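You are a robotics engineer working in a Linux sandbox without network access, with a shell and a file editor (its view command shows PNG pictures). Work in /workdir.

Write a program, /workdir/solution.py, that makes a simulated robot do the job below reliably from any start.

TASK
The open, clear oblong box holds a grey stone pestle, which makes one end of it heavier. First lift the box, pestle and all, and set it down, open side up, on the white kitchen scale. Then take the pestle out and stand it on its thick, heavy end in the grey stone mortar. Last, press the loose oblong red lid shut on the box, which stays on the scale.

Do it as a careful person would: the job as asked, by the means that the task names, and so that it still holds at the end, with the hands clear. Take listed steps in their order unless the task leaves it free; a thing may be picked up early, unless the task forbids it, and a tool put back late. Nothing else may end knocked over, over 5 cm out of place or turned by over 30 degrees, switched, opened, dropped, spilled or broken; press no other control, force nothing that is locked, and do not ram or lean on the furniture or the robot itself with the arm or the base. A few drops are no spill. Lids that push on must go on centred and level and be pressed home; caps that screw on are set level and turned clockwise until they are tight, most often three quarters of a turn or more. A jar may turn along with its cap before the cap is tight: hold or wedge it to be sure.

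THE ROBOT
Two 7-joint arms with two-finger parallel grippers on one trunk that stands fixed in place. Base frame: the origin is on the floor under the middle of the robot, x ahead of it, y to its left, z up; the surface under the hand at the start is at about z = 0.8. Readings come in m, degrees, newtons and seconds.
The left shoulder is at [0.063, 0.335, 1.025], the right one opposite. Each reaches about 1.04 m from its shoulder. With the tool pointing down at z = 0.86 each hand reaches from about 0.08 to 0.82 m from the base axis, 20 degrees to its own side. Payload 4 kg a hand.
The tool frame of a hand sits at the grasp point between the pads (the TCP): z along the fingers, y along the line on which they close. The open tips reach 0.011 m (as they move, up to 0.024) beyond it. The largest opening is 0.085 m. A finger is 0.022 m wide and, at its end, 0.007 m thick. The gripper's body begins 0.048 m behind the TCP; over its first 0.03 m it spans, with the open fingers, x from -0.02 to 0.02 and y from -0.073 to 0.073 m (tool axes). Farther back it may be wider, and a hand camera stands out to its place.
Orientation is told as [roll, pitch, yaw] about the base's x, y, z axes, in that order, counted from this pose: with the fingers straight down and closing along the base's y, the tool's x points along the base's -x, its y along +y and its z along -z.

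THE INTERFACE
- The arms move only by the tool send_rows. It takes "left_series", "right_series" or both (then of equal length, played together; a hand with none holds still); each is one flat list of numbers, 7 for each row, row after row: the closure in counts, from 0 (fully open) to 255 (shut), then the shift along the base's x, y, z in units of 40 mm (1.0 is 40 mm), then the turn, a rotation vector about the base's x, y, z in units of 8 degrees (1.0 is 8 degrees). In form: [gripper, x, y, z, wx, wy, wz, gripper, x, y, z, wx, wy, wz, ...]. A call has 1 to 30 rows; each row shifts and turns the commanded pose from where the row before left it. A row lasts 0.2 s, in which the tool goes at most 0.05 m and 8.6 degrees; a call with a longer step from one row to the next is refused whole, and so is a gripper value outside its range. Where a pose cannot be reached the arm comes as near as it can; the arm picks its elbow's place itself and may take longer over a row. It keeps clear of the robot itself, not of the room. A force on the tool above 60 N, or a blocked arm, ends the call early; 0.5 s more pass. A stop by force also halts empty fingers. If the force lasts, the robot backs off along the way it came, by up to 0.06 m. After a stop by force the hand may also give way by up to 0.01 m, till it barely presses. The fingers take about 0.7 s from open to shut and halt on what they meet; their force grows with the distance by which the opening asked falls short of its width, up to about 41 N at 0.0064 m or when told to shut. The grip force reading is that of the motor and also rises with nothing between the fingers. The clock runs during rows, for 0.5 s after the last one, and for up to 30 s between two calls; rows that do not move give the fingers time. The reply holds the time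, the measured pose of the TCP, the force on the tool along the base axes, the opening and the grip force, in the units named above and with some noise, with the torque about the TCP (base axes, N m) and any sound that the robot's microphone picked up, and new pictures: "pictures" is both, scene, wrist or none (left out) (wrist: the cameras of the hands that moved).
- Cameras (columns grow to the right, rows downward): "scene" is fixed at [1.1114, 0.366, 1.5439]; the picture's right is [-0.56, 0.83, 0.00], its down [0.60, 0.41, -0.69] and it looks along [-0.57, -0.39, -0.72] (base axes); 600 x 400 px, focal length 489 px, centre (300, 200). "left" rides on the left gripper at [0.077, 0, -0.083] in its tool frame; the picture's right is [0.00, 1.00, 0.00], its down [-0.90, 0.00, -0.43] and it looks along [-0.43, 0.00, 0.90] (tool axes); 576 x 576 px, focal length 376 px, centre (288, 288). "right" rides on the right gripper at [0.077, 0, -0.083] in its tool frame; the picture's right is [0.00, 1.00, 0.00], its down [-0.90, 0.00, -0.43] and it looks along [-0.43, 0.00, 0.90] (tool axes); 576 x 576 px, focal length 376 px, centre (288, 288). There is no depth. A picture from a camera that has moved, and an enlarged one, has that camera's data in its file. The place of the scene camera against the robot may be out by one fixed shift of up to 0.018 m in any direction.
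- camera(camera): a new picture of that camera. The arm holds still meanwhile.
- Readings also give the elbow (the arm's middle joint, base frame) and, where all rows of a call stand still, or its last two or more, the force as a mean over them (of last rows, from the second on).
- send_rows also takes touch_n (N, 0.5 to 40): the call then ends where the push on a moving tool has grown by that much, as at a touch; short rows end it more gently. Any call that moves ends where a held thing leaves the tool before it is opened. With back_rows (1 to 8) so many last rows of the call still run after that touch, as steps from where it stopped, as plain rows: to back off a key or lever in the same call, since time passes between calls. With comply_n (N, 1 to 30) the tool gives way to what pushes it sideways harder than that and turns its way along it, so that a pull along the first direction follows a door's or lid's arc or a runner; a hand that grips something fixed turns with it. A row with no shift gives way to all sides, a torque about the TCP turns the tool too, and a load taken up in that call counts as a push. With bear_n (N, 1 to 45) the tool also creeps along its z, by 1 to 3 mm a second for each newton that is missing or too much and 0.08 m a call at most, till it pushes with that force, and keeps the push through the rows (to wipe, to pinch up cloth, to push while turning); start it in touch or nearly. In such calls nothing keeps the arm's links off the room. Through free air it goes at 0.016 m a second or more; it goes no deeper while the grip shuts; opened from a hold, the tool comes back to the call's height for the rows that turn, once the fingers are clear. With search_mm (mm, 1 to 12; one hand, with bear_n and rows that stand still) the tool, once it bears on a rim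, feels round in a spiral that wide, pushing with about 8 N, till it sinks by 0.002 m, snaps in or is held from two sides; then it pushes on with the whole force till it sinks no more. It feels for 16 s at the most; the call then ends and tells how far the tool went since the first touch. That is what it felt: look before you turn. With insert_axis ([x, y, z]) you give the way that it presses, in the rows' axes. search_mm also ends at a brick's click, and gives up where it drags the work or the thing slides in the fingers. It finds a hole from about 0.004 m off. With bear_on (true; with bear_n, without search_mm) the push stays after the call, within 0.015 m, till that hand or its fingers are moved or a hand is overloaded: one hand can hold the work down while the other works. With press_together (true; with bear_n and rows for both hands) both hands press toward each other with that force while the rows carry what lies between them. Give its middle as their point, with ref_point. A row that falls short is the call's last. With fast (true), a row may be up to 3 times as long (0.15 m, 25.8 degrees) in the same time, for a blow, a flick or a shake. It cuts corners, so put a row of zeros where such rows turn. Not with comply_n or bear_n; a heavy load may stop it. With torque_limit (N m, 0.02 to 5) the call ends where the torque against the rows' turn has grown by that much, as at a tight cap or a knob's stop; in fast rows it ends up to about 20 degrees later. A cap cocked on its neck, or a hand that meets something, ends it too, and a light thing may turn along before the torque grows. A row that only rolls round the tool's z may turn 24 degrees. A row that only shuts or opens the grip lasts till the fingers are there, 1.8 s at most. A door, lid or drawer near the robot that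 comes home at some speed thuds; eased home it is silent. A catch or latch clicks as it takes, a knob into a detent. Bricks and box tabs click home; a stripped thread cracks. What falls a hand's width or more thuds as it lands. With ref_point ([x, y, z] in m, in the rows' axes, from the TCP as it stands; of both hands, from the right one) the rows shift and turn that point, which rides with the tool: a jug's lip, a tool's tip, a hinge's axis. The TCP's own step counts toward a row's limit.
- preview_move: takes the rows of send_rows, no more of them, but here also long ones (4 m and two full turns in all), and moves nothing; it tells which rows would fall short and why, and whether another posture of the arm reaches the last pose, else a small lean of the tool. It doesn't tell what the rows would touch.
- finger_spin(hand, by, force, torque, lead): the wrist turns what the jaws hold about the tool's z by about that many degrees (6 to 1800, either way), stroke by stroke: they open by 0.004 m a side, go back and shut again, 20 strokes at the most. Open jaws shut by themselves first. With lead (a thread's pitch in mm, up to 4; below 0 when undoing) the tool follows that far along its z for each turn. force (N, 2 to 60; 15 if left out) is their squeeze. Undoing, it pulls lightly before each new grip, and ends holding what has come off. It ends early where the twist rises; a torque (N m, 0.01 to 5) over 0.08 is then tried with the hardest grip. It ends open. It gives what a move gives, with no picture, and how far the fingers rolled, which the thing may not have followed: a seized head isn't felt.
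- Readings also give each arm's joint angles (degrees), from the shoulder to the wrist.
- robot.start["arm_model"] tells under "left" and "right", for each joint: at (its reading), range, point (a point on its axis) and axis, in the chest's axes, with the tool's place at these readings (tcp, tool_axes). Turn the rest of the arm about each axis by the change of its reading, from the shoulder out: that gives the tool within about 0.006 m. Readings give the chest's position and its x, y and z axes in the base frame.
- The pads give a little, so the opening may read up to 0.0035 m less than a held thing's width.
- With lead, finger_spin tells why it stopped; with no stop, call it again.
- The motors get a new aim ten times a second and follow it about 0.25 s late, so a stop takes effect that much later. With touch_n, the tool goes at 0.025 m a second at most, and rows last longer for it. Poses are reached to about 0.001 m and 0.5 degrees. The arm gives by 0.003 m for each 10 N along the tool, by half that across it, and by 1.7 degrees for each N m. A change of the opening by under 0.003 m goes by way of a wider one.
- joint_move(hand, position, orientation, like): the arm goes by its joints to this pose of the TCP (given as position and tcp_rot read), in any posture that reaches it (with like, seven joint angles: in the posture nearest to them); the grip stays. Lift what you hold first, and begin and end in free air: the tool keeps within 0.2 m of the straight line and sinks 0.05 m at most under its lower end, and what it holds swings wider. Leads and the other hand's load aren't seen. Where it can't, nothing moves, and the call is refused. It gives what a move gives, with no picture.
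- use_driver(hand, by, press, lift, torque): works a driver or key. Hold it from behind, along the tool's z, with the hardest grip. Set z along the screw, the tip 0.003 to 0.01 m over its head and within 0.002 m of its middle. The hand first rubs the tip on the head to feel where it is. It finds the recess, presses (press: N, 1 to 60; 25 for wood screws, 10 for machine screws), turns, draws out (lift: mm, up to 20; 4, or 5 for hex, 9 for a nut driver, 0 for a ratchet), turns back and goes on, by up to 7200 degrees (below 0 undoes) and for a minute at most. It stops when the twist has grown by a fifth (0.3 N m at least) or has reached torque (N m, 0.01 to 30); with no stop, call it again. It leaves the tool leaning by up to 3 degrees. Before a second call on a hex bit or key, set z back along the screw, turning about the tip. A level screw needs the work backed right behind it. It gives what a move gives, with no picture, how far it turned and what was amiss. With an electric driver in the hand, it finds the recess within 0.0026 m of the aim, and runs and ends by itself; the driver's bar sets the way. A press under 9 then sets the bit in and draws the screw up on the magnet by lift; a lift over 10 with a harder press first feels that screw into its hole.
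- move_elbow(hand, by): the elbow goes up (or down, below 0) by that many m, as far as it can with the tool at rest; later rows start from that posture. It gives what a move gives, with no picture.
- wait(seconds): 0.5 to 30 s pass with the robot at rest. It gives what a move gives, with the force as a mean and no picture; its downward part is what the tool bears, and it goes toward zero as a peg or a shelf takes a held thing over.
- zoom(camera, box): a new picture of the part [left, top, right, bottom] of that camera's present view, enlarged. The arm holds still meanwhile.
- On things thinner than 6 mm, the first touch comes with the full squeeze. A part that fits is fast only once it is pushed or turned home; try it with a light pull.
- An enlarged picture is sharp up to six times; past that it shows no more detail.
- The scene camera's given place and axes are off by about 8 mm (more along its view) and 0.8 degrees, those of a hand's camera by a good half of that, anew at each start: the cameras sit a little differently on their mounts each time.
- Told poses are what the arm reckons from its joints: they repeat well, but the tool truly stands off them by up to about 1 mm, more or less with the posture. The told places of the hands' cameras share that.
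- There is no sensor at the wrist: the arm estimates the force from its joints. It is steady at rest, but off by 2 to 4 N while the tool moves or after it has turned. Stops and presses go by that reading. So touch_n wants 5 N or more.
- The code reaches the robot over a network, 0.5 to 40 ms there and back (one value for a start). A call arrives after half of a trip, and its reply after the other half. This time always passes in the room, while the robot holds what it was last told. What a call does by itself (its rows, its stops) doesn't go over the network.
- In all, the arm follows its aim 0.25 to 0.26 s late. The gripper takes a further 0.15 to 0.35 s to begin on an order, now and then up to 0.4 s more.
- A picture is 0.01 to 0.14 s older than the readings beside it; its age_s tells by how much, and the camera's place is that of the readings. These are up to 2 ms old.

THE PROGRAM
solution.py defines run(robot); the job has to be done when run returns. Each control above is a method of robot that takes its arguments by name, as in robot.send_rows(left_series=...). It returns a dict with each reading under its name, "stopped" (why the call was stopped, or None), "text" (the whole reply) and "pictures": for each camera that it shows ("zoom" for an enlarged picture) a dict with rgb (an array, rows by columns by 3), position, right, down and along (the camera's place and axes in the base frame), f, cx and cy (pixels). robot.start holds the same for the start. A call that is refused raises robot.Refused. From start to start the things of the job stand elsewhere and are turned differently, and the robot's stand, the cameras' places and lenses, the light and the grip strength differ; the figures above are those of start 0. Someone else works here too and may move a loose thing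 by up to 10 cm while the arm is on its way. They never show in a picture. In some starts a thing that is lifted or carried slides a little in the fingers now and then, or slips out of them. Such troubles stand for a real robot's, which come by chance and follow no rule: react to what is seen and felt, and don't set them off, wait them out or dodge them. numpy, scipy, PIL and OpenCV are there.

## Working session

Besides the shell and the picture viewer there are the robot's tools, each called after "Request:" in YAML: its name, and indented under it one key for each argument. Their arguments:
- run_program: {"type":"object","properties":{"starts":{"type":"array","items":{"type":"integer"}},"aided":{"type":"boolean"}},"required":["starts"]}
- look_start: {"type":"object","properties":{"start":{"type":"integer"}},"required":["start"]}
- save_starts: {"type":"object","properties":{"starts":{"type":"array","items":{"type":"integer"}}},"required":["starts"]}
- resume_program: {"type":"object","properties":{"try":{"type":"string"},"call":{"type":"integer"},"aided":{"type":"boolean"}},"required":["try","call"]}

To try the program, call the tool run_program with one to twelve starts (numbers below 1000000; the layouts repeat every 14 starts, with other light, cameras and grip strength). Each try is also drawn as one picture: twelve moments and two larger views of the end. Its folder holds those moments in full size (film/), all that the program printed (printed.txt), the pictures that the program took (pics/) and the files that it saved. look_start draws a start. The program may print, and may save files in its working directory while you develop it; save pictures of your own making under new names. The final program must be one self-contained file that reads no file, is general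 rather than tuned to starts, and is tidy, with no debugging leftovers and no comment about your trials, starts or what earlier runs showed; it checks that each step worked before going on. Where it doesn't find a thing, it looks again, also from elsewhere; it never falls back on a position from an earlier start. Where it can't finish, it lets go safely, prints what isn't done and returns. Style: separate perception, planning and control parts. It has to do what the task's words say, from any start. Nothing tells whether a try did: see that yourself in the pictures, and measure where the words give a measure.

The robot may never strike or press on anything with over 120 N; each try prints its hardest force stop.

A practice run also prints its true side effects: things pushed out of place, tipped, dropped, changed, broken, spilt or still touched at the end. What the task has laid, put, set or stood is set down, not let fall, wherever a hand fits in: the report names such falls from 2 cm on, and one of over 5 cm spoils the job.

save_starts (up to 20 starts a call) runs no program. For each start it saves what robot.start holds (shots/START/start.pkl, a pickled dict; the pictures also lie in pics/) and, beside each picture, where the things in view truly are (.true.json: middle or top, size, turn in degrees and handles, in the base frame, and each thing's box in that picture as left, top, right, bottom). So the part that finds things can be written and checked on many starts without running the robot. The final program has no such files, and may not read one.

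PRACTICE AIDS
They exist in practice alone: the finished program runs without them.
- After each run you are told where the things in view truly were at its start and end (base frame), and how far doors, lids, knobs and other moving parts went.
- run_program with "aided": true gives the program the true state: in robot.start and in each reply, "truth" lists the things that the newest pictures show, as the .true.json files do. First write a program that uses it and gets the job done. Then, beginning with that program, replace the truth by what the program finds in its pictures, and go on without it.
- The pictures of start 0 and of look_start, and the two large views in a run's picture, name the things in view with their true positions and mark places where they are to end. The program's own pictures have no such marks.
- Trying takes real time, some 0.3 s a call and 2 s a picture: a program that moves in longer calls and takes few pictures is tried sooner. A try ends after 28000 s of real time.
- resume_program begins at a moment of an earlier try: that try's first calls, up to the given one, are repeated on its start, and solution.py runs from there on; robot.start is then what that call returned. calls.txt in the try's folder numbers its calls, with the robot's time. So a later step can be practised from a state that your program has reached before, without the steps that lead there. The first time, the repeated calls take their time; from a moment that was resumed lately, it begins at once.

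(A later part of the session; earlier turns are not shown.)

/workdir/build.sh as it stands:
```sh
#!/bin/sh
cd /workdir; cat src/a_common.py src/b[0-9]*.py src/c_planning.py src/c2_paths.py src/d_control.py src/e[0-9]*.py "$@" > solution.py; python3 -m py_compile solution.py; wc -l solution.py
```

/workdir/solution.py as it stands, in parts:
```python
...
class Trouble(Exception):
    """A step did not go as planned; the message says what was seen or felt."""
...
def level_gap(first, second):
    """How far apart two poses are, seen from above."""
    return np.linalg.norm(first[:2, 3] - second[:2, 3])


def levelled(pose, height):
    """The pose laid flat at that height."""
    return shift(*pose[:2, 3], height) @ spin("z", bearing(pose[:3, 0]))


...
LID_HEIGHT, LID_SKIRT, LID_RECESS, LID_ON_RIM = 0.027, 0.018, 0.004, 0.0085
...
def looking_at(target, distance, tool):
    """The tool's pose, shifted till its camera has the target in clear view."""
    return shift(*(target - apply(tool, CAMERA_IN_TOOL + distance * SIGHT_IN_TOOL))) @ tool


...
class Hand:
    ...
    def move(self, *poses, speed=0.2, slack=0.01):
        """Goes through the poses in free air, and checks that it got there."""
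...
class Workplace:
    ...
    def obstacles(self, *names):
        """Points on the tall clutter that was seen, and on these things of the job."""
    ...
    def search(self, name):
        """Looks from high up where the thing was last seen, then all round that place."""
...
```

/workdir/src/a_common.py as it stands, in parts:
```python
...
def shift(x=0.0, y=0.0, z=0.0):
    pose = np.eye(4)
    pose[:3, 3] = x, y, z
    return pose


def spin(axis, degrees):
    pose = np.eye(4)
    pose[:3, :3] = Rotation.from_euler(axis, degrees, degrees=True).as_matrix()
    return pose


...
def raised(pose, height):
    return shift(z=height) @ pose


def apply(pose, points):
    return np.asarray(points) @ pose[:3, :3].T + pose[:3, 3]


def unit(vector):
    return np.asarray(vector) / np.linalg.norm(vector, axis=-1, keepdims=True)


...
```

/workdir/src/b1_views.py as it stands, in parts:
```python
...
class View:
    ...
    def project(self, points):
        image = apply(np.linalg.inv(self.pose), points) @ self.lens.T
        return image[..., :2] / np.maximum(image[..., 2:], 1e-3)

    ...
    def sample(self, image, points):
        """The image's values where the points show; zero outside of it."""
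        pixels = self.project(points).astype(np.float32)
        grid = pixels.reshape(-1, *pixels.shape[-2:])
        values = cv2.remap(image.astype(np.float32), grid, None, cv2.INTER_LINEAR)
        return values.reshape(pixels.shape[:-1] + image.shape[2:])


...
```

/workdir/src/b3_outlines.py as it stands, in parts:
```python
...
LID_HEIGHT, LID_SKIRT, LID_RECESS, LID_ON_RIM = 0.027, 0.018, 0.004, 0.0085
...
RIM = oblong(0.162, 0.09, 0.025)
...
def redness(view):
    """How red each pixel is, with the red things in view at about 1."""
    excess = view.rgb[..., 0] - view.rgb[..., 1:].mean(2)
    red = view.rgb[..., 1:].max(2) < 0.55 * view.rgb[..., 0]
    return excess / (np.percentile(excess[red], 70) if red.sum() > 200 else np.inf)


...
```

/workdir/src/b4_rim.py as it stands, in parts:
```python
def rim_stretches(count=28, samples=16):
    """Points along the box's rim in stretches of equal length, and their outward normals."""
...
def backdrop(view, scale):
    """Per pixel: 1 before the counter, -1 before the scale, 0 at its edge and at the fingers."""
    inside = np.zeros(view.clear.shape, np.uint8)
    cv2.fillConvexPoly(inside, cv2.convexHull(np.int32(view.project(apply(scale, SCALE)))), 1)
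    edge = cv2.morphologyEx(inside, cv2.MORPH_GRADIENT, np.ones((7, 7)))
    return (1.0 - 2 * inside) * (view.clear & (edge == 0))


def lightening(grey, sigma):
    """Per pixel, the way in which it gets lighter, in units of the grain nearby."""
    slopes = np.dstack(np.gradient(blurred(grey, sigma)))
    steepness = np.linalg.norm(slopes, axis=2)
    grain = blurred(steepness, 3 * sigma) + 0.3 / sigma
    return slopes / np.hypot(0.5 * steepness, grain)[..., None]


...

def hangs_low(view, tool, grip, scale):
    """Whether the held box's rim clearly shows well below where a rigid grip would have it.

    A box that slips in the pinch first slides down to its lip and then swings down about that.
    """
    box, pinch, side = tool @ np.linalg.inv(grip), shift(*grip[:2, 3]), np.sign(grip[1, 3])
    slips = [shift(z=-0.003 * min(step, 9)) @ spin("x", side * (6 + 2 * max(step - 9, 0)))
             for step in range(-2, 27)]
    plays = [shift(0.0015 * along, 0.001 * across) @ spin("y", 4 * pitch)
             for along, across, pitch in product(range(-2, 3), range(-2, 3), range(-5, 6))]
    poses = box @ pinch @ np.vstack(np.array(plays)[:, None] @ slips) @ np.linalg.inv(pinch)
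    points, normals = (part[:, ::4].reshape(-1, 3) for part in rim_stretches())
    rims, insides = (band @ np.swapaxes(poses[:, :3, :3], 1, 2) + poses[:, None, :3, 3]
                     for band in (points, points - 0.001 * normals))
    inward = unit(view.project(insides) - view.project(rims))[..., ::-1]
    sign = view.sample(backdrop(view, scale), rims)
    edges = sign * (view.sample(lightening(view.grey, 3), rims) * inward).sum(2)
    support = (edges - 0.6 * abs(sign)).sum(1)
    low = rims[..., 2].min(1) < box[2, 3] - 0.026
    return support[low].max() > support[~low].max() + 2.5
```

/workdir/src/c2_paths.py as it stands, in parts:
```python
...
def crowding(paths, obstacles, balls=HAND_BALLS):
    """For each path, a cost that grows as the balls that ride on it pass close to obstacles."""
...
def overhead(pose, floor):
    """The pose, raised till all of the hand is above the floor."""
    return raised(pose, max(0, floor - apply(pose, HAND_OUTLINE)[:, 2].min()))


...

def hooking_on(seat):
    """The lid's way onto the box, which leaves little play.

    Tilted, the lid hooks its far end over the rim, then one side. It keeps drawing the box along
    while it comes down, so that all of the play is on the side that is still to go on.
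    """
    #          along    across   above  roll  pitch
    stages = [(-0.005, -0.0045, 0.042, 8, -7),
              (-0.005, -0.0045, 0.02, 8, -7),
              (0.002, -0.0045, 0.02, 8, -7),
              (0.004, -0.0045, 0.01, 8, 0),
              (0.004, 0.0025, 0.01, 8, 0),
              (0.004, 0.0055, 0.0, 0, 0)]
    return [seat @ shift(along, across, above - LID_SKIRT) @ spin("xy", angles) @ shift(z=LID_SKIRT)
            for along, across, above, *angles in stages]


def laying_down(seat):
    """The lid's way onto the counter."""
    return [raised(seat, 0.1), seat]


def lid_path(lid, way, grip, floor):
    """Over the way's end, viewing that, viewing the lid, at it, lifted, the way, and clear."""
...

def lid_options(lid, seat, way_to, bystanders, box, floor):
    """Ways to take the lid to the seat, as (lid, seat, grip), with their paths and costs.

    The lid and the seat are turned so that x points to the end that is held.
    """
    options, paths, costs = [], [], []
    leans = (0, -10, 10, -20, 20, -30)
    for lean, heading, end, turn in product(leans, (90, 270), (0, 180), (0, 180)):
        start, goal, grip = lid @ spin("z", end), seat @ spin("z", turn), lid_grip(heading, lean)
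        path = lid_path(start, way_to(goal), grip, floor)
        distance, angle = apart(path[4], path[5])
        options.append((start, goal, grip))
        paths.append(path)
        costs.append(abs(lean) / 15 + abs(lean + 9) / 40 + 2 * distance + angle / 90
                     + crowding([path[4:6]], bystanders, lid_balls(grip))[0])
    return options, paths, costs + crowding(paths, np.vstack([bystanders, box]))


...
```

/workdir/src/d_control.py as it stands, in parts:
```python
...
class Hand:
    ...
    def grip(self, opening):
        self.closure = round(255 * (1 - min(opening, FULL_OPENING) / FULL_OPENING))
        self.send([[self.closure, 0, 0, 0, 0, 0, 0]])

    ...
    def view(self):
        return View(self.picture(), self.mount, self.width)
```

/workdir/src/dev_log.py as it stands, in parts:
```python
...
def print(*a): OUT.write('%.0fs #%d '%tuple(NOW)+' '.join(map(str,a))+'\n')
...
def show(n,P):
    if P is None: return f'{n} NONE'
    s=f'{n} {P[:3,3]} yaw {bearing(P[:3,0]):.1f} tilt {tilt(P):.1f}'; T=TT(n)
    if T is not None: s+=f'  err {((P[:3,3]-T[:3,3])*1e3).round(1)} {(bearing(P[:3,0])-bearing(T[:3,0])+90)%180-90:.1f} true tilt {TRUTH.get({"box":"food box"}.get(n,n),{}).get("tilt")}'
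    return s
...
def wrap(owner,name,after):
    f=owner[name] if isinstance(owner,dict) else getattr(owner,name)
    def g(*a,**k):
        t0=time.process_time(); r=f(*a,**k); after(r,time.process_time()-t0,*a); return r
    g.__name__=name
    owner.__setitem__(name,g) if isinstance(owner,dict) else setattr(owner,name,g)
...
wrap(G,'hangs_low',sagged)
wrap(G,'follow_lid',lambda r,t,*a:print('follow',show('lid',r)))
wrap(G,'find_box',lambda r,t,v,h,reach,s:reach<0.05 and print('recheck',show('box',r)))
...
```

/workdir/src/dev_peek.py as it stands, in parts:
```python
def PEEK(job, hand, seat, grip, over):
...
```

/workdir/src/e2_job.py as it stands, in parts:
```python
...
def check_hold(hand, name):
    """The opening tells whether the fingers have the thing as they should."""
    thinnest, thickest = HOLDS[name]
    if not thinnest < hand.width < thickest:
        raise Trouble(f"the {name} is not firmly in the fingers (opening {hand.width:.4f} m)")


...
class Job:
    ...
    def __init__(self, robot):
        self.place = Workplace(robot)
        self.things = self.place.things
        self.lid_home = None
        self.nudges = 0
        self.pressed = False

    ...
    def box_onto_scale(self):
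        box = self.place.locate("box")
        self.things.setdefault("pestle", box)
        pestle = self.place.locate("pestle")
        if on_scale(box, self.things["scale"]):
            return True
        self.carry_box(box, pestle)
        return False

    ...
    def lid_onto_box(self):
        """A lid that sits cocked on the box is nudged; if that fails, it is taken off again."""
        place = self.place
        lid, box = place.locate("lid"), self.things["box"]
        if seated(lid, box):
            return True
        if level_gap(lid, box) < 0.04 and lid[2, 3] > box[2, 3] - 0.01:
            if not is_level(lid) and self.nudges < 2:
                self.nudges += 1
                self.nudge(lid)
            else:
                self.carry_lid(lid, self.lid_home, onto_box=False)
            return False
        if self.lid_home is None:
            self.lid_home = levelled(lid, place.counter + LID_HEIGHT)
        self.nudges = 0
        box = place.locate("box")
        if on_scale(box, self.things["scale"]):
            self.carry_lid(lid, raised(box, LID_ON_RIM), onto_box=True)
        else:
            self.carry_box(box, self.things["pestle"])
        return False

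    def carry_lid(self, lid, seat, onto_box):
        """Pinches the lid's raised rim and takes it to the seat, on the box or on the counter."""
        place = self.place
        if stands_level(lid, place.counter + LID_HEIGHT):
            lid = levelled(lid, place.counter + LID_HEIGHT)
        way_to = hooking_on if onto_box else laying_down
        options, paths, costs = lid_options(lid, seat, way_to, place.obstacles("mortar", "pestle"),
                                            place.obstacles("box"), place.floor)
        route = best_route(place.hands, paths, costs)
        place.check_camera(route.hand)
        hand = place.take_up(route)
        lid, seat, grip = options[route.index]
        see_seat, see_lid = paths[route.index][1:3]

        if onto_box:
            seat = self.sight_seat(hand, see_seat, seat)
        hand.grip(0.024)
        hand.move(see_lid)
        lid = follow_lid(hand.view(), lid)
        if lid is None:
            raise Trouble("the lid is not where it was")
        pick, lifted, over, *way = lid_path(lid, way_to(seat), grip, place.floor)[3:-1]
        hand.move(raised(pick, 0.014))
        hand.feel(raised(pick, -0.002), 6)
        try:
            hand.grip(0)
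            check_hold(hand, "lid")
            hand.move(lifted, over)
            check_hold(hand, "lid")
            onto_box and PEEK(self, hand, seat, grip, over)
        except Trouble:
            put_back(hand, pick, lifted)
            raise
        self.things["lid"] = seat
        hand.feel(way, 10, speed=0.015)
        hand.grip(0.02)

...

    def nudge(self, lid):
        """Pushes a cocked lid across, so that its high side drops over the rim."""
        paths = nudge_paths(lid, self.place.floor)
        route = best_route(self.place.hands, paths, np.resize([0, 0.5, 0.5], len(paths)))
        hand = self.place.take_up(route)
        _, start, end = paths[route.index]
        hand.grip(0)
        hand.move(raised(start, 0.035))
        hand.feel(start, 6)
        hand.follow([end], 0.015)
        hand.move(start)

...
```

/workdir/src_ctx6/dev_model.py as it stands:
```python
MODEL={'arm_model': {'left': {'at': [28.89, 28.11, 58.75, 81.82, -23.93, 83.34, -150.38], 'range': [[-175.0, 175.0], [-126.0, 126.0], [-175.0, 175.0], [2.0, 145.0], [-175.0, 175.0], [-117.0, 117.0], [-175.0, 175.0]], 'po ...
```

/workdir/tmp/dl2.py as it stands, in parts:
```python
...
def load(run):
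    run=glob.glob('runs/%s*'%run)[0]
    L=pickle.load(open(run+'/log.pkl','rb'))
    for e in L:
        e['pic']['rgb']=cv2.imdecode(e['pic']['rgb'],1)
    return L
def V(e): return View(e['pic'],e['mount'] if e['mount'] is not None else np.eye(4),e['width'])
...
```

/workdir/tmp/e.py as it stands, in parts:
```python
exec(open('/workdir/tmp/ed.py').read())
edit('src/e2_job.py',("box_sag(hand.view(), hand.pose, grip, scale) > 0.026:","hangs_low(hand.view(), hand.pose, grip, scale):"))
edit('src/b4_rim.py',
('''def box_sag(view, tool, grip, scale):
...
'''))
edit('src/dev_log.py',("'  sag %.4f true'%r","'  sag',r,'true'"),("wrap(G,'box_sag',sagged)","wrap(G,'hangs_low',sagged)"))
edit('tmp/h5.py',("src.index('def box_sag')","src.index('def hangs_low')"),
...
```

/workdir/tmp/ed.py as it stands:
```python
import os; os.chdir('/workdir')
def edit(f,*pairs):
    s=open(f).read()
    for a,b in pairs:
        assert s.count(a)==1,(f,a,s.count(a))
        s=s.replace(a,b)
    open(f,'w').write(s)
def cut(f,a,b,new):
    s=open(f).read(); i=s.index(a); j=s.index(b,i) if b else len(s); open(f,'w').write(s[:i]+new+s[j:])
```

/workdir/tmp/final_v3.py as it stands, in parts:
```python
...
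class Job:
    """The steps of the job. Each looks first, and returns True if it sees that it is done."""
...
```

```bash
cd /workdir; cat > tmp/p3.py <<'EOF'
exec(open('tmp/dl2.py').read())
def parts(view, box, scale, sigma=2):
    points, normals = (part.reshape(-1, 3) for part in rim_stretches())
    offsets = np.arange(-3, 4) * 0.0005
    rims = apply(box, points + offsets[:, None, None] * normals)
    inward = unit(view.project(apply(box, points - 0.001 * normals)) - view.project(apply(box, points)))[..., ::-1]
    sign = view.sample(view.bd, rims)
    edges = sign * (view.sample(view.li, rims) * inward).sum(2)
    out = []
    for axis in (0, 1):
        w = normals[:, axis] ** 2 > 0.6
        out.append((edges[:, w].sum(1) / np.maximum(abs(sign[:, w]).sum(1), 25)).max())
        out.append(abs(sign[3, w]).sum())
    return out
rng=np.random.default_rng(0)
for run in ('071_start207','071_start204','071_start216'):
    L=[e for e in load(run) if e.get('tag')=='peek']
    for k in (0,11,10,8,7):
        e=L[k]
        v=V(e); box=raised(e['seat'],-LID_ON_RIM)
        v.clear &= ~ndimage.binary_dilation(redness(v)>0.3,iterations=4)
        v.bd=backdrop(v,e['scale']); v.li=lightening(v.grey,2)
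        a=parts(v,box,e['scale'])
        al=[min(parts(v,box@shift(x),e['scale'])[::2]) for x in np.r_[-30:-4,5:30]*0.001]
        ac=[min(parts(v,box@shift(0,x),e['scale'])[::2]) for x in np.r_[-30:-4,5:30]*0.001]
        r=[min(parts(v,box@shift(*(rng.uniform(0.008,0.06)*unit(rng.normal(size=2))))@spin('z',rng.normal()*5),e['scale'])[::2]) for _ in range(200)]
        print(run[-3:],e['along'],e['across'],'true',np.round(a,2),'along',np.percentile(al,[50,90,100]).round(2),'across',np.percentile(ac,[50,90,100]).round(2),'rand',np.percentile(r,[50,90,100]).round(2))
EOF
python3 tmp/p3.py
```

```text
207 -0.04 0.02 true [  0.92  75.19   1.02 136.  ] along [0.04 0.4  0.44] across [0.04 0.52 0.76] rand [0.   0.17 0.49]
207 -0.04 0.04 true [  0.83  99.     0.96 146.47] along [0.09 0.33 0.37] across [0.04 0.57 0.64] rand [0.04 0.18 0.4 ]
207 -0.06 0.02 true [  0.93  75.     1.04 136.59] along [0.04 0.19 0.43] across [-0.    0.5   0.76] rand [0.01 0.14 0.57]
207 -0.08 0.02 true [  0.93  82.     1.04 136.47] along [0.02 0.25 0.27] across [0.02 0.48 0.73] rand [-0.01  0.14  0.37]
207 -0.08 0.06 true [  0.95 126.     1.18 199.16] along [0.09 0.19 0.29] across [0.07 0.57 0.83] rand [0.04 0.15 0.39]
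204 -0.04 0.02 true [  1.04  53.39   0.67 138.  ] along [0.15 0.45 0.66] across [0.15 0.42 0.79] rand [0.04 0.19 0.34]
204 -0.04 0.04 true [  1.01  72.6    0.87 139.  ] along [0.11 0.27 0.62] across [0.09 0.52 0.55] rand [0.03 0.22 0.55]
204 -0.06 0.02 true [  1.12  53.97   0.7  138.24] along [0.11 0.41 0.67] across [0.15 0.49 0.99] rand [0.07 0.23 0.59]
204 -0.08 0.02 true [  1.16  54.81   0.71 138.32] along [0.12 0.35 0.62] across [0.21 0.52 1.17] rand [0.07 0.22 0.57]
204 -0.08 0.06 true [  1.2  105.9    0.73 188.59] along [0.08 0.21 0.29] across [0.11 0.53 0.78] rand [0.03 0.21 0.38]
216 -0.04 0.02 true [  1.15  37.27   1.13 128.19] along [0.07 0.24 0.93] across [0.03 0.23 1.09] rand [0.   0.14 0.51]
216 -0.04 0.04 true [  0.96  77.94   1.21 128.76] along [0.03 0.38 0.56] across [0.04 0.59 0.96] rand [0.02 0.16 0.56]
216 -0.06 0.02 true [  1.1   40.33   1.17 119.05] along [0.07 0.24 0.27] across [0.03 0.37 1.  ] rand [0.02 0.17 0.46]
216 -0.08 0.02 true [  1.21  45.53   1.15 124.21] along [0.01 0.16 0.23] across [0.04 0.49 0.99] rand [0.02 0.25 0.49]
216 -0.08 0.06 true [  1.07 103.91   1.16 174.54] along [0.07 0.16 0.35] across [0.03 0.37 0.76] rand [0.03 0.16 0.41]
```

```bash
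cd /workdir; grep -H "not where\|met something\|did not come\|nowhere\|not show" runs/04[0-9]*/printed.txt runs/05*/printed.txt runs/06*/printed.txt runs/03*/out.txt runs/04*/out.txt runs/05*/out.txt runs/06*/out.txt 2>/dev/null | cut -c1-170 | head -30; echo; grep -H "shut_box.*left the tool\|shut_box.*not firmly" runs/0[3-7]*/printed.txt runs/0[3-7]*/out.txt | cut -c1-130; echo; grep -H -A1 "stop send_rows.*held thing" runs/0[3-7]*/out.txt | grep "feel 10" | cut -c1-150
```

```text
runs/051_start315/printed.txt:box_onto_scale: the box does not show clearly
runs/051_start315/printed.txt:box_onto_scale: the box does not show clearly
runs/051_start315/printed.txt:box_onto_scale: the box does not show clearly
runs/051_start315/printed.txt:box_onto_scale: the box does not show clearly
runs/051_start315/printed.txt:box_onto_scale: the box does not show clearly
runs/051_start315/printed.txt:box_onto_scale: the box does not show clearly
runs/039_start212/out.txt:222s #117 pestle_into_mortar: the pestle did not come down on the mortar's floor
runs/039_start212/out.txt:290s #149 pestle_into_mortar: the pestle did not come down on the mortar's floor
runs/039_start213/out.txt:277s #146 press_lid: the lid is not where it was
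runs/067_start214/out.txt:254s #148 trouble the fingers met something on their way down the box's wall
runs/067_start214/out.txt:298s #175 trouble the fingers met something on their way down the box's wall
runs/067_start216/out.txt:319s #188 trouble the fingers met something on their way down the box's wall

runs/047_start309/printed.txt:shut_box: the left hand was stopped in row 8 (left hand): the held thing left the tool; the commande
runs/047_start309/printed.txt:shut_box: the left hand was stopped in row 10 (left hand): the held thing left the tool; the command
runs/047_start312/printed.txt:shut_box: the left hand was stopped in row 7 (left hand): the held thing left the tool; the commande
runs/047_start312/printed.txt:shut_box: the left hand was stopped in row 9 (left hand): the held thing left the tool; the commande
runs/059_start327/printed.txt:shut_box: the left hand was stopped in row 8 (left hand): the held thing left the tool; the commande
runs/060_start331874/printed.txt:shut_box: the left hand was stopped in row 7 (left hand): the held thing left the tool; the comma
runs/060_start518840/printed.txt:shut_box: the left hand was stopped in row 8 (left hand): the held thing left the tool; the comma
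runs/060_start518840/printed.txt:shut_box: the left hand was stopped in row 9 (left hand): the held thing left the tool; the comma
runs/060_start987001/printed.txt:shut_box: the left hand was stopped in row 10 (left hand): the held thing left the tool; the comm
runs/060_start987001/printed.txt:shut_box: the left hand was stopped in row 10 (left hand): the held thing left the tool; the comm
runs/072_start340/printed.txt:shut_box: the left hand was stopped in row 8 (left hand): the held thing left the tool; the commande
runs/072_start340/printed.txt:shut_box: the left hand was stopped in row 7 (left hand): the held thing left the tool; the commande
runs/057_start315/out.txt:296s #164 shut_box: the left hand was stopped in row 8 (left hand): the held thing left the tool; the co
runs/070_start208/out.txt:410s #234 shut_box: the lid is not firmly in the fingers (opening 0.0029 m)
runs/070_start208/out.txt:450s #263 shut_box: the lid is not firmly in the fingers (opening 0.0029 m)
runs/070_start208/out.txt:494s #292 shut_box: the lid is not firmly in the fingers (opening 0.0029 m)
runs/070_start208/out.txt:538s #321 shut_box: the lid is not firmly in the fingers (opening 0.0029 m)
runs/070_start208/out.txt:581s #350 shut_box: the lid is not firmly in the fingers (opening 0.0029 m)
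runs/070_start208/out.txt:622s #379 shut_box: the lid is not firmly in the fingers (opening 0.0029 m)
runs/070_start208/out.txt:665s #408 shut_box: the lid is not firmly in the fingers (opening 0.0029 m)
runs/070_start208/out.txt:708s #437 shut_box: the lid is not firmly in the fingers (opening 0.0029 m)
runs/070_start208/out.txt:750s #466 shut_box: the lid is not firmly in the fingers (opening 0.0029 m)
runs/070_start208/out.txt:792s #495 shut_box: the lid is not firmly in the fingers (opening 0.0029 m)
runs/070_start208/out.txt:836s #524 shut_box: the lid is not firmly in the fingers (opening 0.0029 m)
runs/070_start208/out.txt:877s #553 shut_box: the lid is not firmly in the fingers (opening 0.0029 m)
runs/070_start208/out.txt:920s #582 shut_box: the lid is not firmly in the fingers (opening 0.0029 m)
runs/070_start208/out.txt:966s #611 shut_box: the lid is not firmly in the fingers (opening 0.0029 m)

runs/031_start205/out.txt-332s #193   feel 10 True [-4.  -0.8  8. ] F [-1.6  1.1  1. ]
runs/039_start208/out.txt-368s #206   feel 10 True [21.1  1.4 28.6] F [0.6 0.2 0.6]
runs/039_start213/out.txt-370s #206   feel 10 True [-8.3  2.2  8.7] F [-0.3  0.5  0.8]
runs/057_start104/out.txt-283s #158   feel 10 True [-5.9 -2.   6.5] F [-1.9 -0.9 -1.7]
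runs/070_start208/out.txt-308s #167   feel 10 True [6.5 7.2 7.6] F [-1.2 -0.3  0.8]
```

```bash
cd /workdir; python3 - <<'EOF'
exec(open('tmp/ed.py').read())
cut('src/b4_rim.py','def hangs_low',None,'''def rim_edges(view, poses, scale):
    """Per pose of the box and point of its rim: how clear an edge shows, and if it's in view."""
    points, normals = (part[:, ::4].reshape(-1, 3) for part in rim_stretches())
    rims, insides = (band @ np.swapaxes(poses[:, :3, :3], 1, 2) + poses[:, None, :3, 3]
                     for band in (points, points - 0.001 * normals))
    inward = unit(view.project(insides) - view.project(rims))[..., ::-1]
    sign = view.sample(backdrop(view, scale), rims)
    return sign * (view.sample(lightening(view.grey, 3), rims) * inward).sum(2), abs(sign)


def hangs_low(view, tool, grip, scale):
    """Whether the held box's rim clearly shows well below where a rigid grip would have it.

    A box that slips in the pinch first slides down to its lip and then swings down about that.
    """
    box, pinch, side = tool @ np.linalg.inv(grip), shift(*grip[:2, 3]), np.sign(grip[1, 3])
    slips = [shift(z=-0.003 * min(step, 9)) @ spin("x", side * (6 + 2 * max(step - 9, 0)))
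             for step in range(-2, 27)]
    plays = [shift(0.0015 * along, 0.001 * across) @ spin("y", 4 * pitch)
             for along, across, pitch in product(range(-2, 3), range(-2, 3), range(-5, 6))]
    poses = box @ pinch @ np.vstack(np.array(plays)[:, None] @ slips) @ np.linalg.inv(pinch)
    edges, in_view = rim_edges(view, poses, scale)
    support = (edges - 0.6 * in_view).sum(1)
    low = (poses[:, 2, :3] @ RIM.T).min(1) + poses[:, 2, 3] < box[2, 3] - 0.026
    return support[low].max() > support[~low].max() + 2.5


def shows_past_lid(view, box, scale):
    """Whether an end and a side of the box's rim show at their places, beside the held lid."""
    view.clear &= ~ndimage.binary_dilation(redness(view) > 0.3, iterations=4)
    plays = [shift(0.001 * along, 0.001 * across) for along in range(-2, 3) for across in (-1, 0, 1)]
    edges, in_view = rim_edges(view, box @ plays, scale)
    facing = rim_stretches()[1][:, ::4, :2].reshape(-1, 2) ** 2 > 0.6
    return (edges @ facing / np.maximum(in_view @ facing, 6)).min(1).max() > 0.45
''')
EOF
cat > tmp/p4.py <<'EOF'
exec(open('tmp/dl2.py').read())
exec(open('src/b4_rim.py').read().replace('.min(1).max() > 0.45','.min(1).max()'))
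import functools
_l=lightening; C={}
def lightening(g,s):
    k=(float(g.sum()),s)
    if k not in C: C[k]=_l(g,s)
    return C[k]
rng=np.random.default_rng(0)
for run in ('071_start207','071_start204','071_start216'):
    L=[e for e in load(run) if e.get('tag')=='peek']
    for k in (11,10,6,7):
        e=L[k]
        v=V(e); box=raised(e['seat'],-LID_ON_RIM)
        f=lambda b:shows_past_lid(v,b,e['scale'])
        al=[f(box@shift(x)) for x in np.r_[-30:-5:2,6:30:2]*0.001]
        ac=[f(box@shift(0,x)) for x in np.r_[-30:-5:2,6:30:2]*0.001]
        r=[f(box@shift(*(rng.uniform(0.008,0.06)*unit(rng.normal(size=2))))@spin('z',rng.normal()*5)) for _ in range(40)]
        print(run[-3:],e['along'],e['across'],'true %.2f'%f(box),'along',np.percentile(al,[50,90,100]).round(2),'across',np.percentile(ac,[50,90,100]).round(2),'rand',np.percentile(r,[50,90,100]).round(2))
EOF
python3 tmp/p4.py; grep -v "route\|mortar" runs/070_start216*/out.txt | tail -22 | cut -c1-170 | head -14
```

```text
207 -0.04 0.04 true 0.85 along [0.13 0.35 0.47] across [-0.05  0.59  0.77] rand [0.   0.17 0.47]
207 -0.06 0.02 true 0.87 along [0.06 0.43 0.47] across [0.01 0.38 0.63] rand [-0.01  0.16  0.32]
207 -0.04 0.06 true 0.95 along [0.15 0.31 0.55] across [0.13 0.57 0.89] rand [-0.    0.2   0.29]
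207 -0.08 0.06 true 0.92 along [0.05 0.25 0.39] across [0.05 0.57 0.81] rand [0.   0.21 0.49]
204 -0.04 0.04 true 0.71 along [0.15 0.48 0.57] across [0.11 0.52 0.66] rand [0.   0.19 0.5 ]
204 -0.06 0.02 true 0.57 along [0.16 0.53 0.64] across [0.2  0.51 0.91] rand [0.08 0.26 0.49]
204 -0.04 0.06 true 0.89 along [0.15 0.52 0.55] across [0.1  0.49 0.61] rand [-0.04  0.2   0.43]
204 -0.08 0.06 true 0.69 along [0.13 0.27 0.29] across [0.14 0.58 0.77] rand [0.06 0.3  0.54]
216 -0.04 0.04 true 0.96 along [0.05 0.37 0.55] across [0.   0.5  0.78] rand [0.03 0.22 0.31]
216 -0.06 0.02 true 1.03 along [0.11 0.3  0.33] across [0.   0.35 0.95] rand [0.   0.22 0.33]
216 -0.04 0.06 true 1.01 along [0.1  0.38 0.41] across [0.02 0.41 0.8 ] rand [-0.03  0.19  0.27]
216 -0.08 0.06 true 0.99 along [0.08 0.15 0.35] across [0.02 0.41 0.69] rand [0.02 0.14 0.3 ]
441s #243 shut_box: it is out of reach
441s #243 see lid [ 0.6009 -0.0344  0.8936] yaw 134.1 tilt 13.0  err [ 3.9 -1.4 -1.2] 0.1 true tilt 14  (0.3s)
441s #243 shut_box: it is out of reach
441s #243 see lid [ 0.6009 -0.0344  0.8936] yaw 134.1 tilt 13.0  err [ 3.9 -1.4 -1.2] 0.1 true tilt 14  (0.2s)
441s #243 shut_box: it is out of reach
441s #243 see lid [ 0.6009 -0.0344  0.8936] yaw 134.1 tilt 13.0  err [ 3.9 -1.4 -1.2] 0.1 true tilt 14  (0.2s)
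441s #243 shut_box: it is out of reach
441s #243 see lid [ 0.6009 -0.0344  0.8936] yaw 134.1 tilt 13.0  err [ 3.9 -1.4 -1.2] 0.1 true tilt 14  (0.2s)
441s #243 shut_box: it is out of reach
441s #243 see lid [ 0.6009 -0.0344  0.8936] yaw 134.1 tilt 13.0  err [ 3.9 -1.4 -1.2] 0.1 true tilt 14  (0.2s)
441s #243 shut_box: it is out of reach
441s #243 see lid [ 0.6009 -0.0344  0.8936] yaw 134.1 tilt 13.0  err [ 3.9 -1.4 -1.2] 0.1 true tilt 14  (0.2s)
441s #243 shut_box: it is out of reach
441s #243 see lid [ 0.6009 -0.0344  0.8936] yaw 134.1 tilt 13.0  err [ 3.9 -1.4 -1.2] 0.1 true tilt 14  (0.2s)
```

```bash
cd /workdir; python3 - <<'EOF'
exec(open('tmp/ed.py').read())
edit('src/b4_rim.py',('''    plays = [shift(0.001 * along, 0.001 * across) for along in range(-2, 3) for across in (-1, 0, 1)]
''','''    plays = [shift(0.001 * along, 0.001 * across)
             for along, across in product(range(-2, 3), range(-1, 2))]
'''))
edit('src/c2_paths.py',
('''def hooking_on(seat):
    """The lid's way onto the box, which leaves little play.

    Tilted, the lid hooks its far end over the rim, then one side. It keeps drawing the box along
    while it comes down, so that all of the play is on the side that is still to go on.
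    """
    #          along    across   above  roll  pitch
    stages = [(-0.005, -0.0045, 0.042, 8, -7),
''','''def hooking_on(seat, grip):
    """The lid's way onto the box, which leaves little play.

    It starts off to one side, where the camera sees the box past the lid. Tilted, the lid then
    hooks its far end over the rim, then one side. It keeps drawing the box along while it comes
    down, so that all of the play is on the side that is still to go on.
    """
    #          along    across   above  roll  pitch
    stages = [(-0.06, -np.copysign(0.05, grip[1, 0]), 0.042, 0, 0),
              (-0.005, -0.0045, 0.042, 8, -7),
'''),
('''def laying_down(seat):
    """The lid's way onto the counter."""
    return [raised(seat, 0.1), seat]
''','''def laying_down(seat, _grip):
    """The lid's way onto the counter."""
    return [raised(seat, 0.1), raised(seat, 0.04), seat]
'''),
('''def lid_options(lid, seat, way_to, bystanders, box, floor):
    """Ways to take the lid to the seat, as (lid, seat, grip), with their paths and costs.
''','''def lid_options(lid, seats, way_to, bystanders, box, floor):
    """Ways to take the lid to one of the seats, as (lid, seat, grip), with their paths and costs.
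'''),
('''    for lean, heading, end, turn in product(leans, (90, 270), (0, 180), (0, 180)):
''','''    for seat, lean, heading, end, turn in product(seats, leans, (90, 270), (0, 180), (0, 180)):
'''),
('way_to(goal), grip','way_to(goal, grip), grip'),
('crowding([path[4:6]], bystanders','crowding([path[4:7]], bystanders'))
edit('src/e2_job.py',
('''        self.lid_home = None
''','''        self.homes = {}
        self.doubted = np.eye(4)
'''),
('''        self.things.setdefault("pestle", box)
''','''        self.homes.setdefault("box", box)
        self.things.setdefault("pestle", box)
'''),
('''                self.carry_lid(lid, self.lid_home, onto_box=False)
            return False
        if self.lid_home is None:
            self.lid_home = levelled(lid, place.counter + LID_HEIGHT)
''','''                spots = [levelled(home, place.counter + LID_HEIGHT) for home in self.homes.values()]
                self.carry_lid(lid, spots, onto_box=False)
            return False
        self.homes.setdefault("lid", lid)
'''),
('self.carry_lid(lid, raised(box, LID_ON_RIM), onto_box=True)','self.carry_lid(lid, [raised(box, LID_ON_RIM)], onto_box=True)'),
('''    def carry_lid(self, lid, seat, onto_box):
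        """Pinches the lid's raised rim and takes it to the seat, on the box or on the counter."""
''','''    def carry_lid(self, lid, seats, onto_box):
        """Pinches the lid's raised rim and takes it to a seat, on the box or on the counter."""
'''),
('lid_options(lid, seat, way_to,','lid_options(lid, seats, way_to,'),
('''        pick, lifted, over, *way = lid_path(lid, way_to(seat), grip, place.floor)[3:-1]
''','''        pick, lifted, near, over, *way = lid_path(lid, way_to(seat, grip), grip, place.floor)[3:-1]
'''),
('''            hand.move(lifted, over)
            check_hold(hand, "lid")
            onto_box and PEEK(self, hand, seat, grip, over)
''','''            hand.move(lifted, near)
            if onto_box:
                self.check_seat(hand, seat)
            hand.move(over)
            check_hold(hand, "lid")
'''),
('''    def nudge(self, lid):
''','''    def check_seat(self, hand, seat):
        """A last look at the box. If it doesn't show, that counts only once for the same place."""
        if level_gap(seat, self.doubted) > 0.004:
            if not shows_past_lid(hand.view(), raised(seat, -LID_ON_RIM), self.things["scale"]):
                self.doubted = seat
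                raise Trouble("the box no longer shows where the lid is to go")

    def nudge(self, lid):
'''))
s=open('src/dev_log.py').read()
s=s.replace("wrap(G,'follow_lid'","""_src=[l for l in open(__file__).read().split('\\n\\n\\n') if l.startswith('def shows_past_lid')][0] if '__file__' in G else None
def peeked(r,t,v,box,scale):
    LOG[-1].update(tag='peek',box=box,scale=scale); print('  PEEK',r,show('box',box))
wrap(G,'shows_past_lid',peeked)
wrap(G,'follow_lid'""",1)
s='\n'.join(l for l in s.split('\n') if not l.startswith('_src='))
open('src/dev_log.py','w').write(s)
EOF
./build.sh; awk 'length>100' solution.py; python3 tmp/unused.py; cp solution.py tmp/final_v4.py
ls tmp/*.py | tr '\n' ' '
```

```text
1686 solution.py
unused ['_', '__init__', '_grip', 'run']
undefined []
laying_down {'_grip'}
nodoc run
nodoc __init__
nodoc gaps
nodoc __init__
nodoc __init__
nodoc box_onto_scale
tmp/b1_old.py tmp/c1.py tmp/c2.py tmp/c3.py tmp/c4.py tmp/clouds.py tmp/dl.py tmp/dl2.py tmp/e.py tmp/e40.py tmp/e41.py tmp/e42.py tmp/e43.py tmp/e44.py tmp/e45.py tmp/ed.py tmp/final_v1.py tmp/final_v2.py tmp/final_v3.py tmp/final_v4.py tmp/h1.py tmp/h2.py tmp/h3.py tmp/h4.py tmp/h5.py tmp/h6.py tmp/i1.py tmp/i2.py tmp/i3.py tmp/i4.py tmp/i5.py tmp/i6.py tmp/i7.py tmp/i8.py tmp/i9.py tmp/l1.py tmp/l2.py tmp/mv.py tmp/p1.py tmp/p2.py tmp/p3.py tmp/p4.py tmp/p5.py tmp/r1.py tmp/rimdata.py tmp/t1.py tmp/t2.py tmp/t3.py tmp/unused.py tmp/v1.py tmp/v10.py tmp/v11.py tmp/v2.py tmp/v3.py tmp/v4.py tmp/v5.py tmp/v6.py tmp/v7.py tmp/v8.py tmp/v9.py tmp/w1.py tmp/w10.py tmp/w11.py tmp/w2.py tmp/w3.py tmp/w4.py tmp/w5.py tmp/w6.py tmp/w7.py tmp/w8.py tmp/w9.py tmp/x.py 
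```

```bash
cd /workdir; python3 - <<'EOF'
exec(open('tmp/ed.py').read())
cut('src/c2_paths.py','def laying_down','def lid_options','''def lid_path(lid, seat, grip, onto_box, floor):
    """Over the seat, viewing that, viewing the lid, at it, lifted, the way down, and clear."""
    way = hooking_on(seat, grip) if onto_box else [raised(seat, z) for z in (0.1, 0.04, 0)]
    pick, place = lid @ grip, way[-1] @ grip
    see_place, see_lid = looking_at(way[-1][:3, 3], 0.22, place), looking_at(lid[:3, 3], 0.22, pick)
    lifted = raised(pick, max(way[0][2, 3] - lid[2, 3] - 0.01, 0.035))
    return [overhead(see_place, floor), see_place, see_lid, pick, lifted,
            *(pose @ grip for pose in way), overhead(place, floor)]


''')
edit('src/c2_paths.py',('def lid_options(lid, seats, way_to,','def lid_options(lid, seats, onto_box,'),
('lid_path(start, way_to(goal, grip), grip, floor)','lid_path(start, goal, grip, onto_box, floor)'))
edit('src/e2_job.py',('''        way_to = hooking_on if onto_box else laying_down
        options, paths, costs = lid_options(lid, seats, way_to, place.obstacles("mortar", "pestle"),
                                            place.obstacles("box"), place.floor)
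''','''        bystanders, box = place.obstacles("mortar", "pestle"), place.obstacles("box")
        options, paths, costs = lid_options(lid, seats, onto_box, bystanders, box, place.floor)
'''),('lid_path(lid, way_to(seat, grip), grip, place.floor)','lid_path(lid, seat, grip, onto_box, place.floor)'))
EOF
./build.sh; awk 'length>100' solution.py; python3 tmp/unused.py | head -3; cp solution.py tmp/final_v4.py
cat > tmp/q1.py <<'EOF'
import re,glob,pickle,sys
import numpy as np
exec(open('src/dev_model.py').read())
def ns(f):
    g={}; exec(open(f).read(),g); return g
N,O=ns('tmp/final_v4.py'),ns('tmp/final_v3.py')
shift,spin=N['shift'],N['spin']
class H:
    def __init__(s,g,side): s.arm=g['Arm'](MODEL,side); s.side=side; s.posture=s.arm.rest; s.handicap=0; s.mount=1
seen=set()
for f in sorted(glob.glob('runs/0[3-7]*/out.txt'),reverse=True):
    n=int(re.search(r'start(\d+)',f).group(1))%14
    if n in seen: continue
    T=open(f).read()
    def P(name,k):
        m=re.findall(r'see %s \[ *(\S+) +(\S+) +(\S+) *\] yaw (\S+)'%name,T)
        if not m: return None
        v=[float(x) for x in m[k]]; return shift(*v[:3])@spin('z',v[3])
    lid,box,mortar,box0=P('lid',0),P('box',-1),P('mortar',-1),P('box',0)
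    if lid is None or box is None or box[2,3]<0.87 or lid[2,3]>0.84: continue
    seen.add(n)
    by=N['apply'](mortar,np.vstack([N['oblong'](0.125,0.125,0.0625),np.outer(np.linspace(-.06,.09,18),[0,0,1])])); bx=N['apply'](box,N['RIM'])
    seat=N['raised'](box,0.0085); out=[]
    def best(g,o):
        try: r=g['best_route']([H(g,'left'),H(g,'right')],o[1],o[2]); return '%s %d %.2f'%(r.hand.side,r.index,r.cost)
        except g['Trouble']: return 'NONE'
    cock=seat@shift(0.01,0.02,0.007)@spin('x',13)
    print(n,'old',best(O,O['lid_options'](lid,seat,O['hooking_on'],by,bx,1.0)),'| new',best(N,N['lid_options'](lid,[seat],True,by,bx,1.0)),
      '| off old',best(O,O['lid_options'](cock,lid,O['laying_down'],by,bx,1.0)),'| off new',best(N,N['lid_options'](cock,[N['levelled'](box0,0.827),lid],False,by,bx,1.0)))
EOF
python3 tmp/q1.py; head -30 tmp/h4.py
```

```text
1681 solution.py
unused ['_', '__init__', 'run']
undefined []
nodoc run
6 old left 31 3.06 | new left 31 3.12 | off old left 31 3.41 | off new left 15 2.85
11 old left 0 1.39 | new left 7 1.30 | off old left 7 1.52 | off new left 55 1.52
8 old left 15 2.00 | new left 15 2.00 | off old left 31 3.11 | off new left 15 2.31
5 old left 15 2.56 | new left 15 2.65 | off old left 15 3.05 | off new left 1 2.15
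7 old left 31 2.86 | new left 31 2.86 | off old left 31 3.86 | off new left 15 2.43
1 old left 34 4.44 | new left 34 4.46 | off old left 31 3.78 | off new left 5 2.70
12 old left 15 2.73 | new left 15 2.83 | off old left 15 3.15 | off new left 1 2.22
4 old left 47 4.03 | new left 47 4.00 | off old left 47 4.26 | off new left 24 3.63
3 old left 15 2.02 | new left 15 2.01 | off old left 31 3.10 | off new left 15 2.32
2 old left 15 2.12 | new left 15 2.18 | off old left 15 2.95 | off new left 1 2.41
0 old left 15 2.10 | new left 15 2.16 | off old left 15 2.85 | off new left 1 2.41
13 old left 0 1.42 | new left 4 1.43 | off old left 7 1.50 | off new left 55 1.50
10 old left 15 2.64 | new left 15 2.74 | off old left 15 3.06 | off new left 1 2.15
9 old left 31 2.85 | new left 31 2.85 | off old left 31 3.09 | off new left 15 2.32
exec(open('tmp/dl2.py').read())
import json
from PIL import Image
def pic(p):
    d=json.load(open(p+'.json')); d['rgb']=np.array(Image.open(p+'.png').convert('RGB')); return d
for r in ('056_start314','056_start319','056_start311','056_start316'):
    o=[]
    for e in [e for e in load(r) if e.get('tag')=='lifted']:
        v=V(e); t0=time.process_time()
        box=e['pose']@np.linalg.inv(e['grip'])
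        sag=box_sag(v,e['pose'],e['grip'],e['scale'])
        t=e['truth']['food box']; true=box[2,3]-(t['centre'][2]+0.0305*np.cos(np.radians(t['tilt']))-0.045*np.sin(np.radians(t['tilt'])))
        o.append('%.0f/%.0f'%(sag*1e3,true*1e3))
    print(r,o,'%.2fs'%(time.process_time()-t0), e['grip'][:3,3])
print(json.load(open('runs/054_start315/pics/083_left.json')))
```

```bash
cd /workdir; cat > tmp/q2.py <<'EOF'
exec(open('tmp/dl2.py').read())
O={}; exec(open('tmp/final_v3.py').read(),O)
for r in ('056_start314','056_start319','056_start311','056_start316','057_start315','071_start207'):
    print(r,[(int(hangs_low(V(e),e['pose'],e['grip'],e['scale'])),int(O['hangs_low'](V(e),e['pose'],e['grip'],e['scale']))) for e in load(r) if e.get('tag')=='lifted'])
EOF
python3 tmp/q2.py
cat > src/dev_t.py <<'EOF'


_sight = Job.sight_seat
FAKE = [True]
def sight_seat(self, hand, station, seat):
    seat = _sight(self, hand, station, seat)
    if FAKE:
        FAKE.pop()
        k = int(abs(seat[0, 3]) * 1e5 + abs(seat[1, 3]) * 1e5) % 4
        d = [(0.03, 0), (-0.02, 0.005), (0.005, 0.02), (-0.01, -0.025)][k]
        print("FAKE", d)
        return seat @ shift(*d)
    return seat
Job.sight_seat = sight_seat
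EOF
./build.sh src/dev_log.py src/dev_t.py
```

```text
056_start314 [(0, 0), (0, 0), (0, 0), (1, 1), (1, 1), (1, 1)]
056_start319 [(0, 0), (0, 0), (1, 1), (1, 1), (1, 1), (1, 1)]
056_start311 [(0, 0), (0, 0), (1, 1), (1, 1), (1, 1), (1, 1)]
056_start316 [(0, 0), (0, 0), (0, 0), (1, 1), (1, 1), (1, 1)]
057_start315 [(0, 0)]
071_start207 [(0, 0)]
1766 solution.py
```

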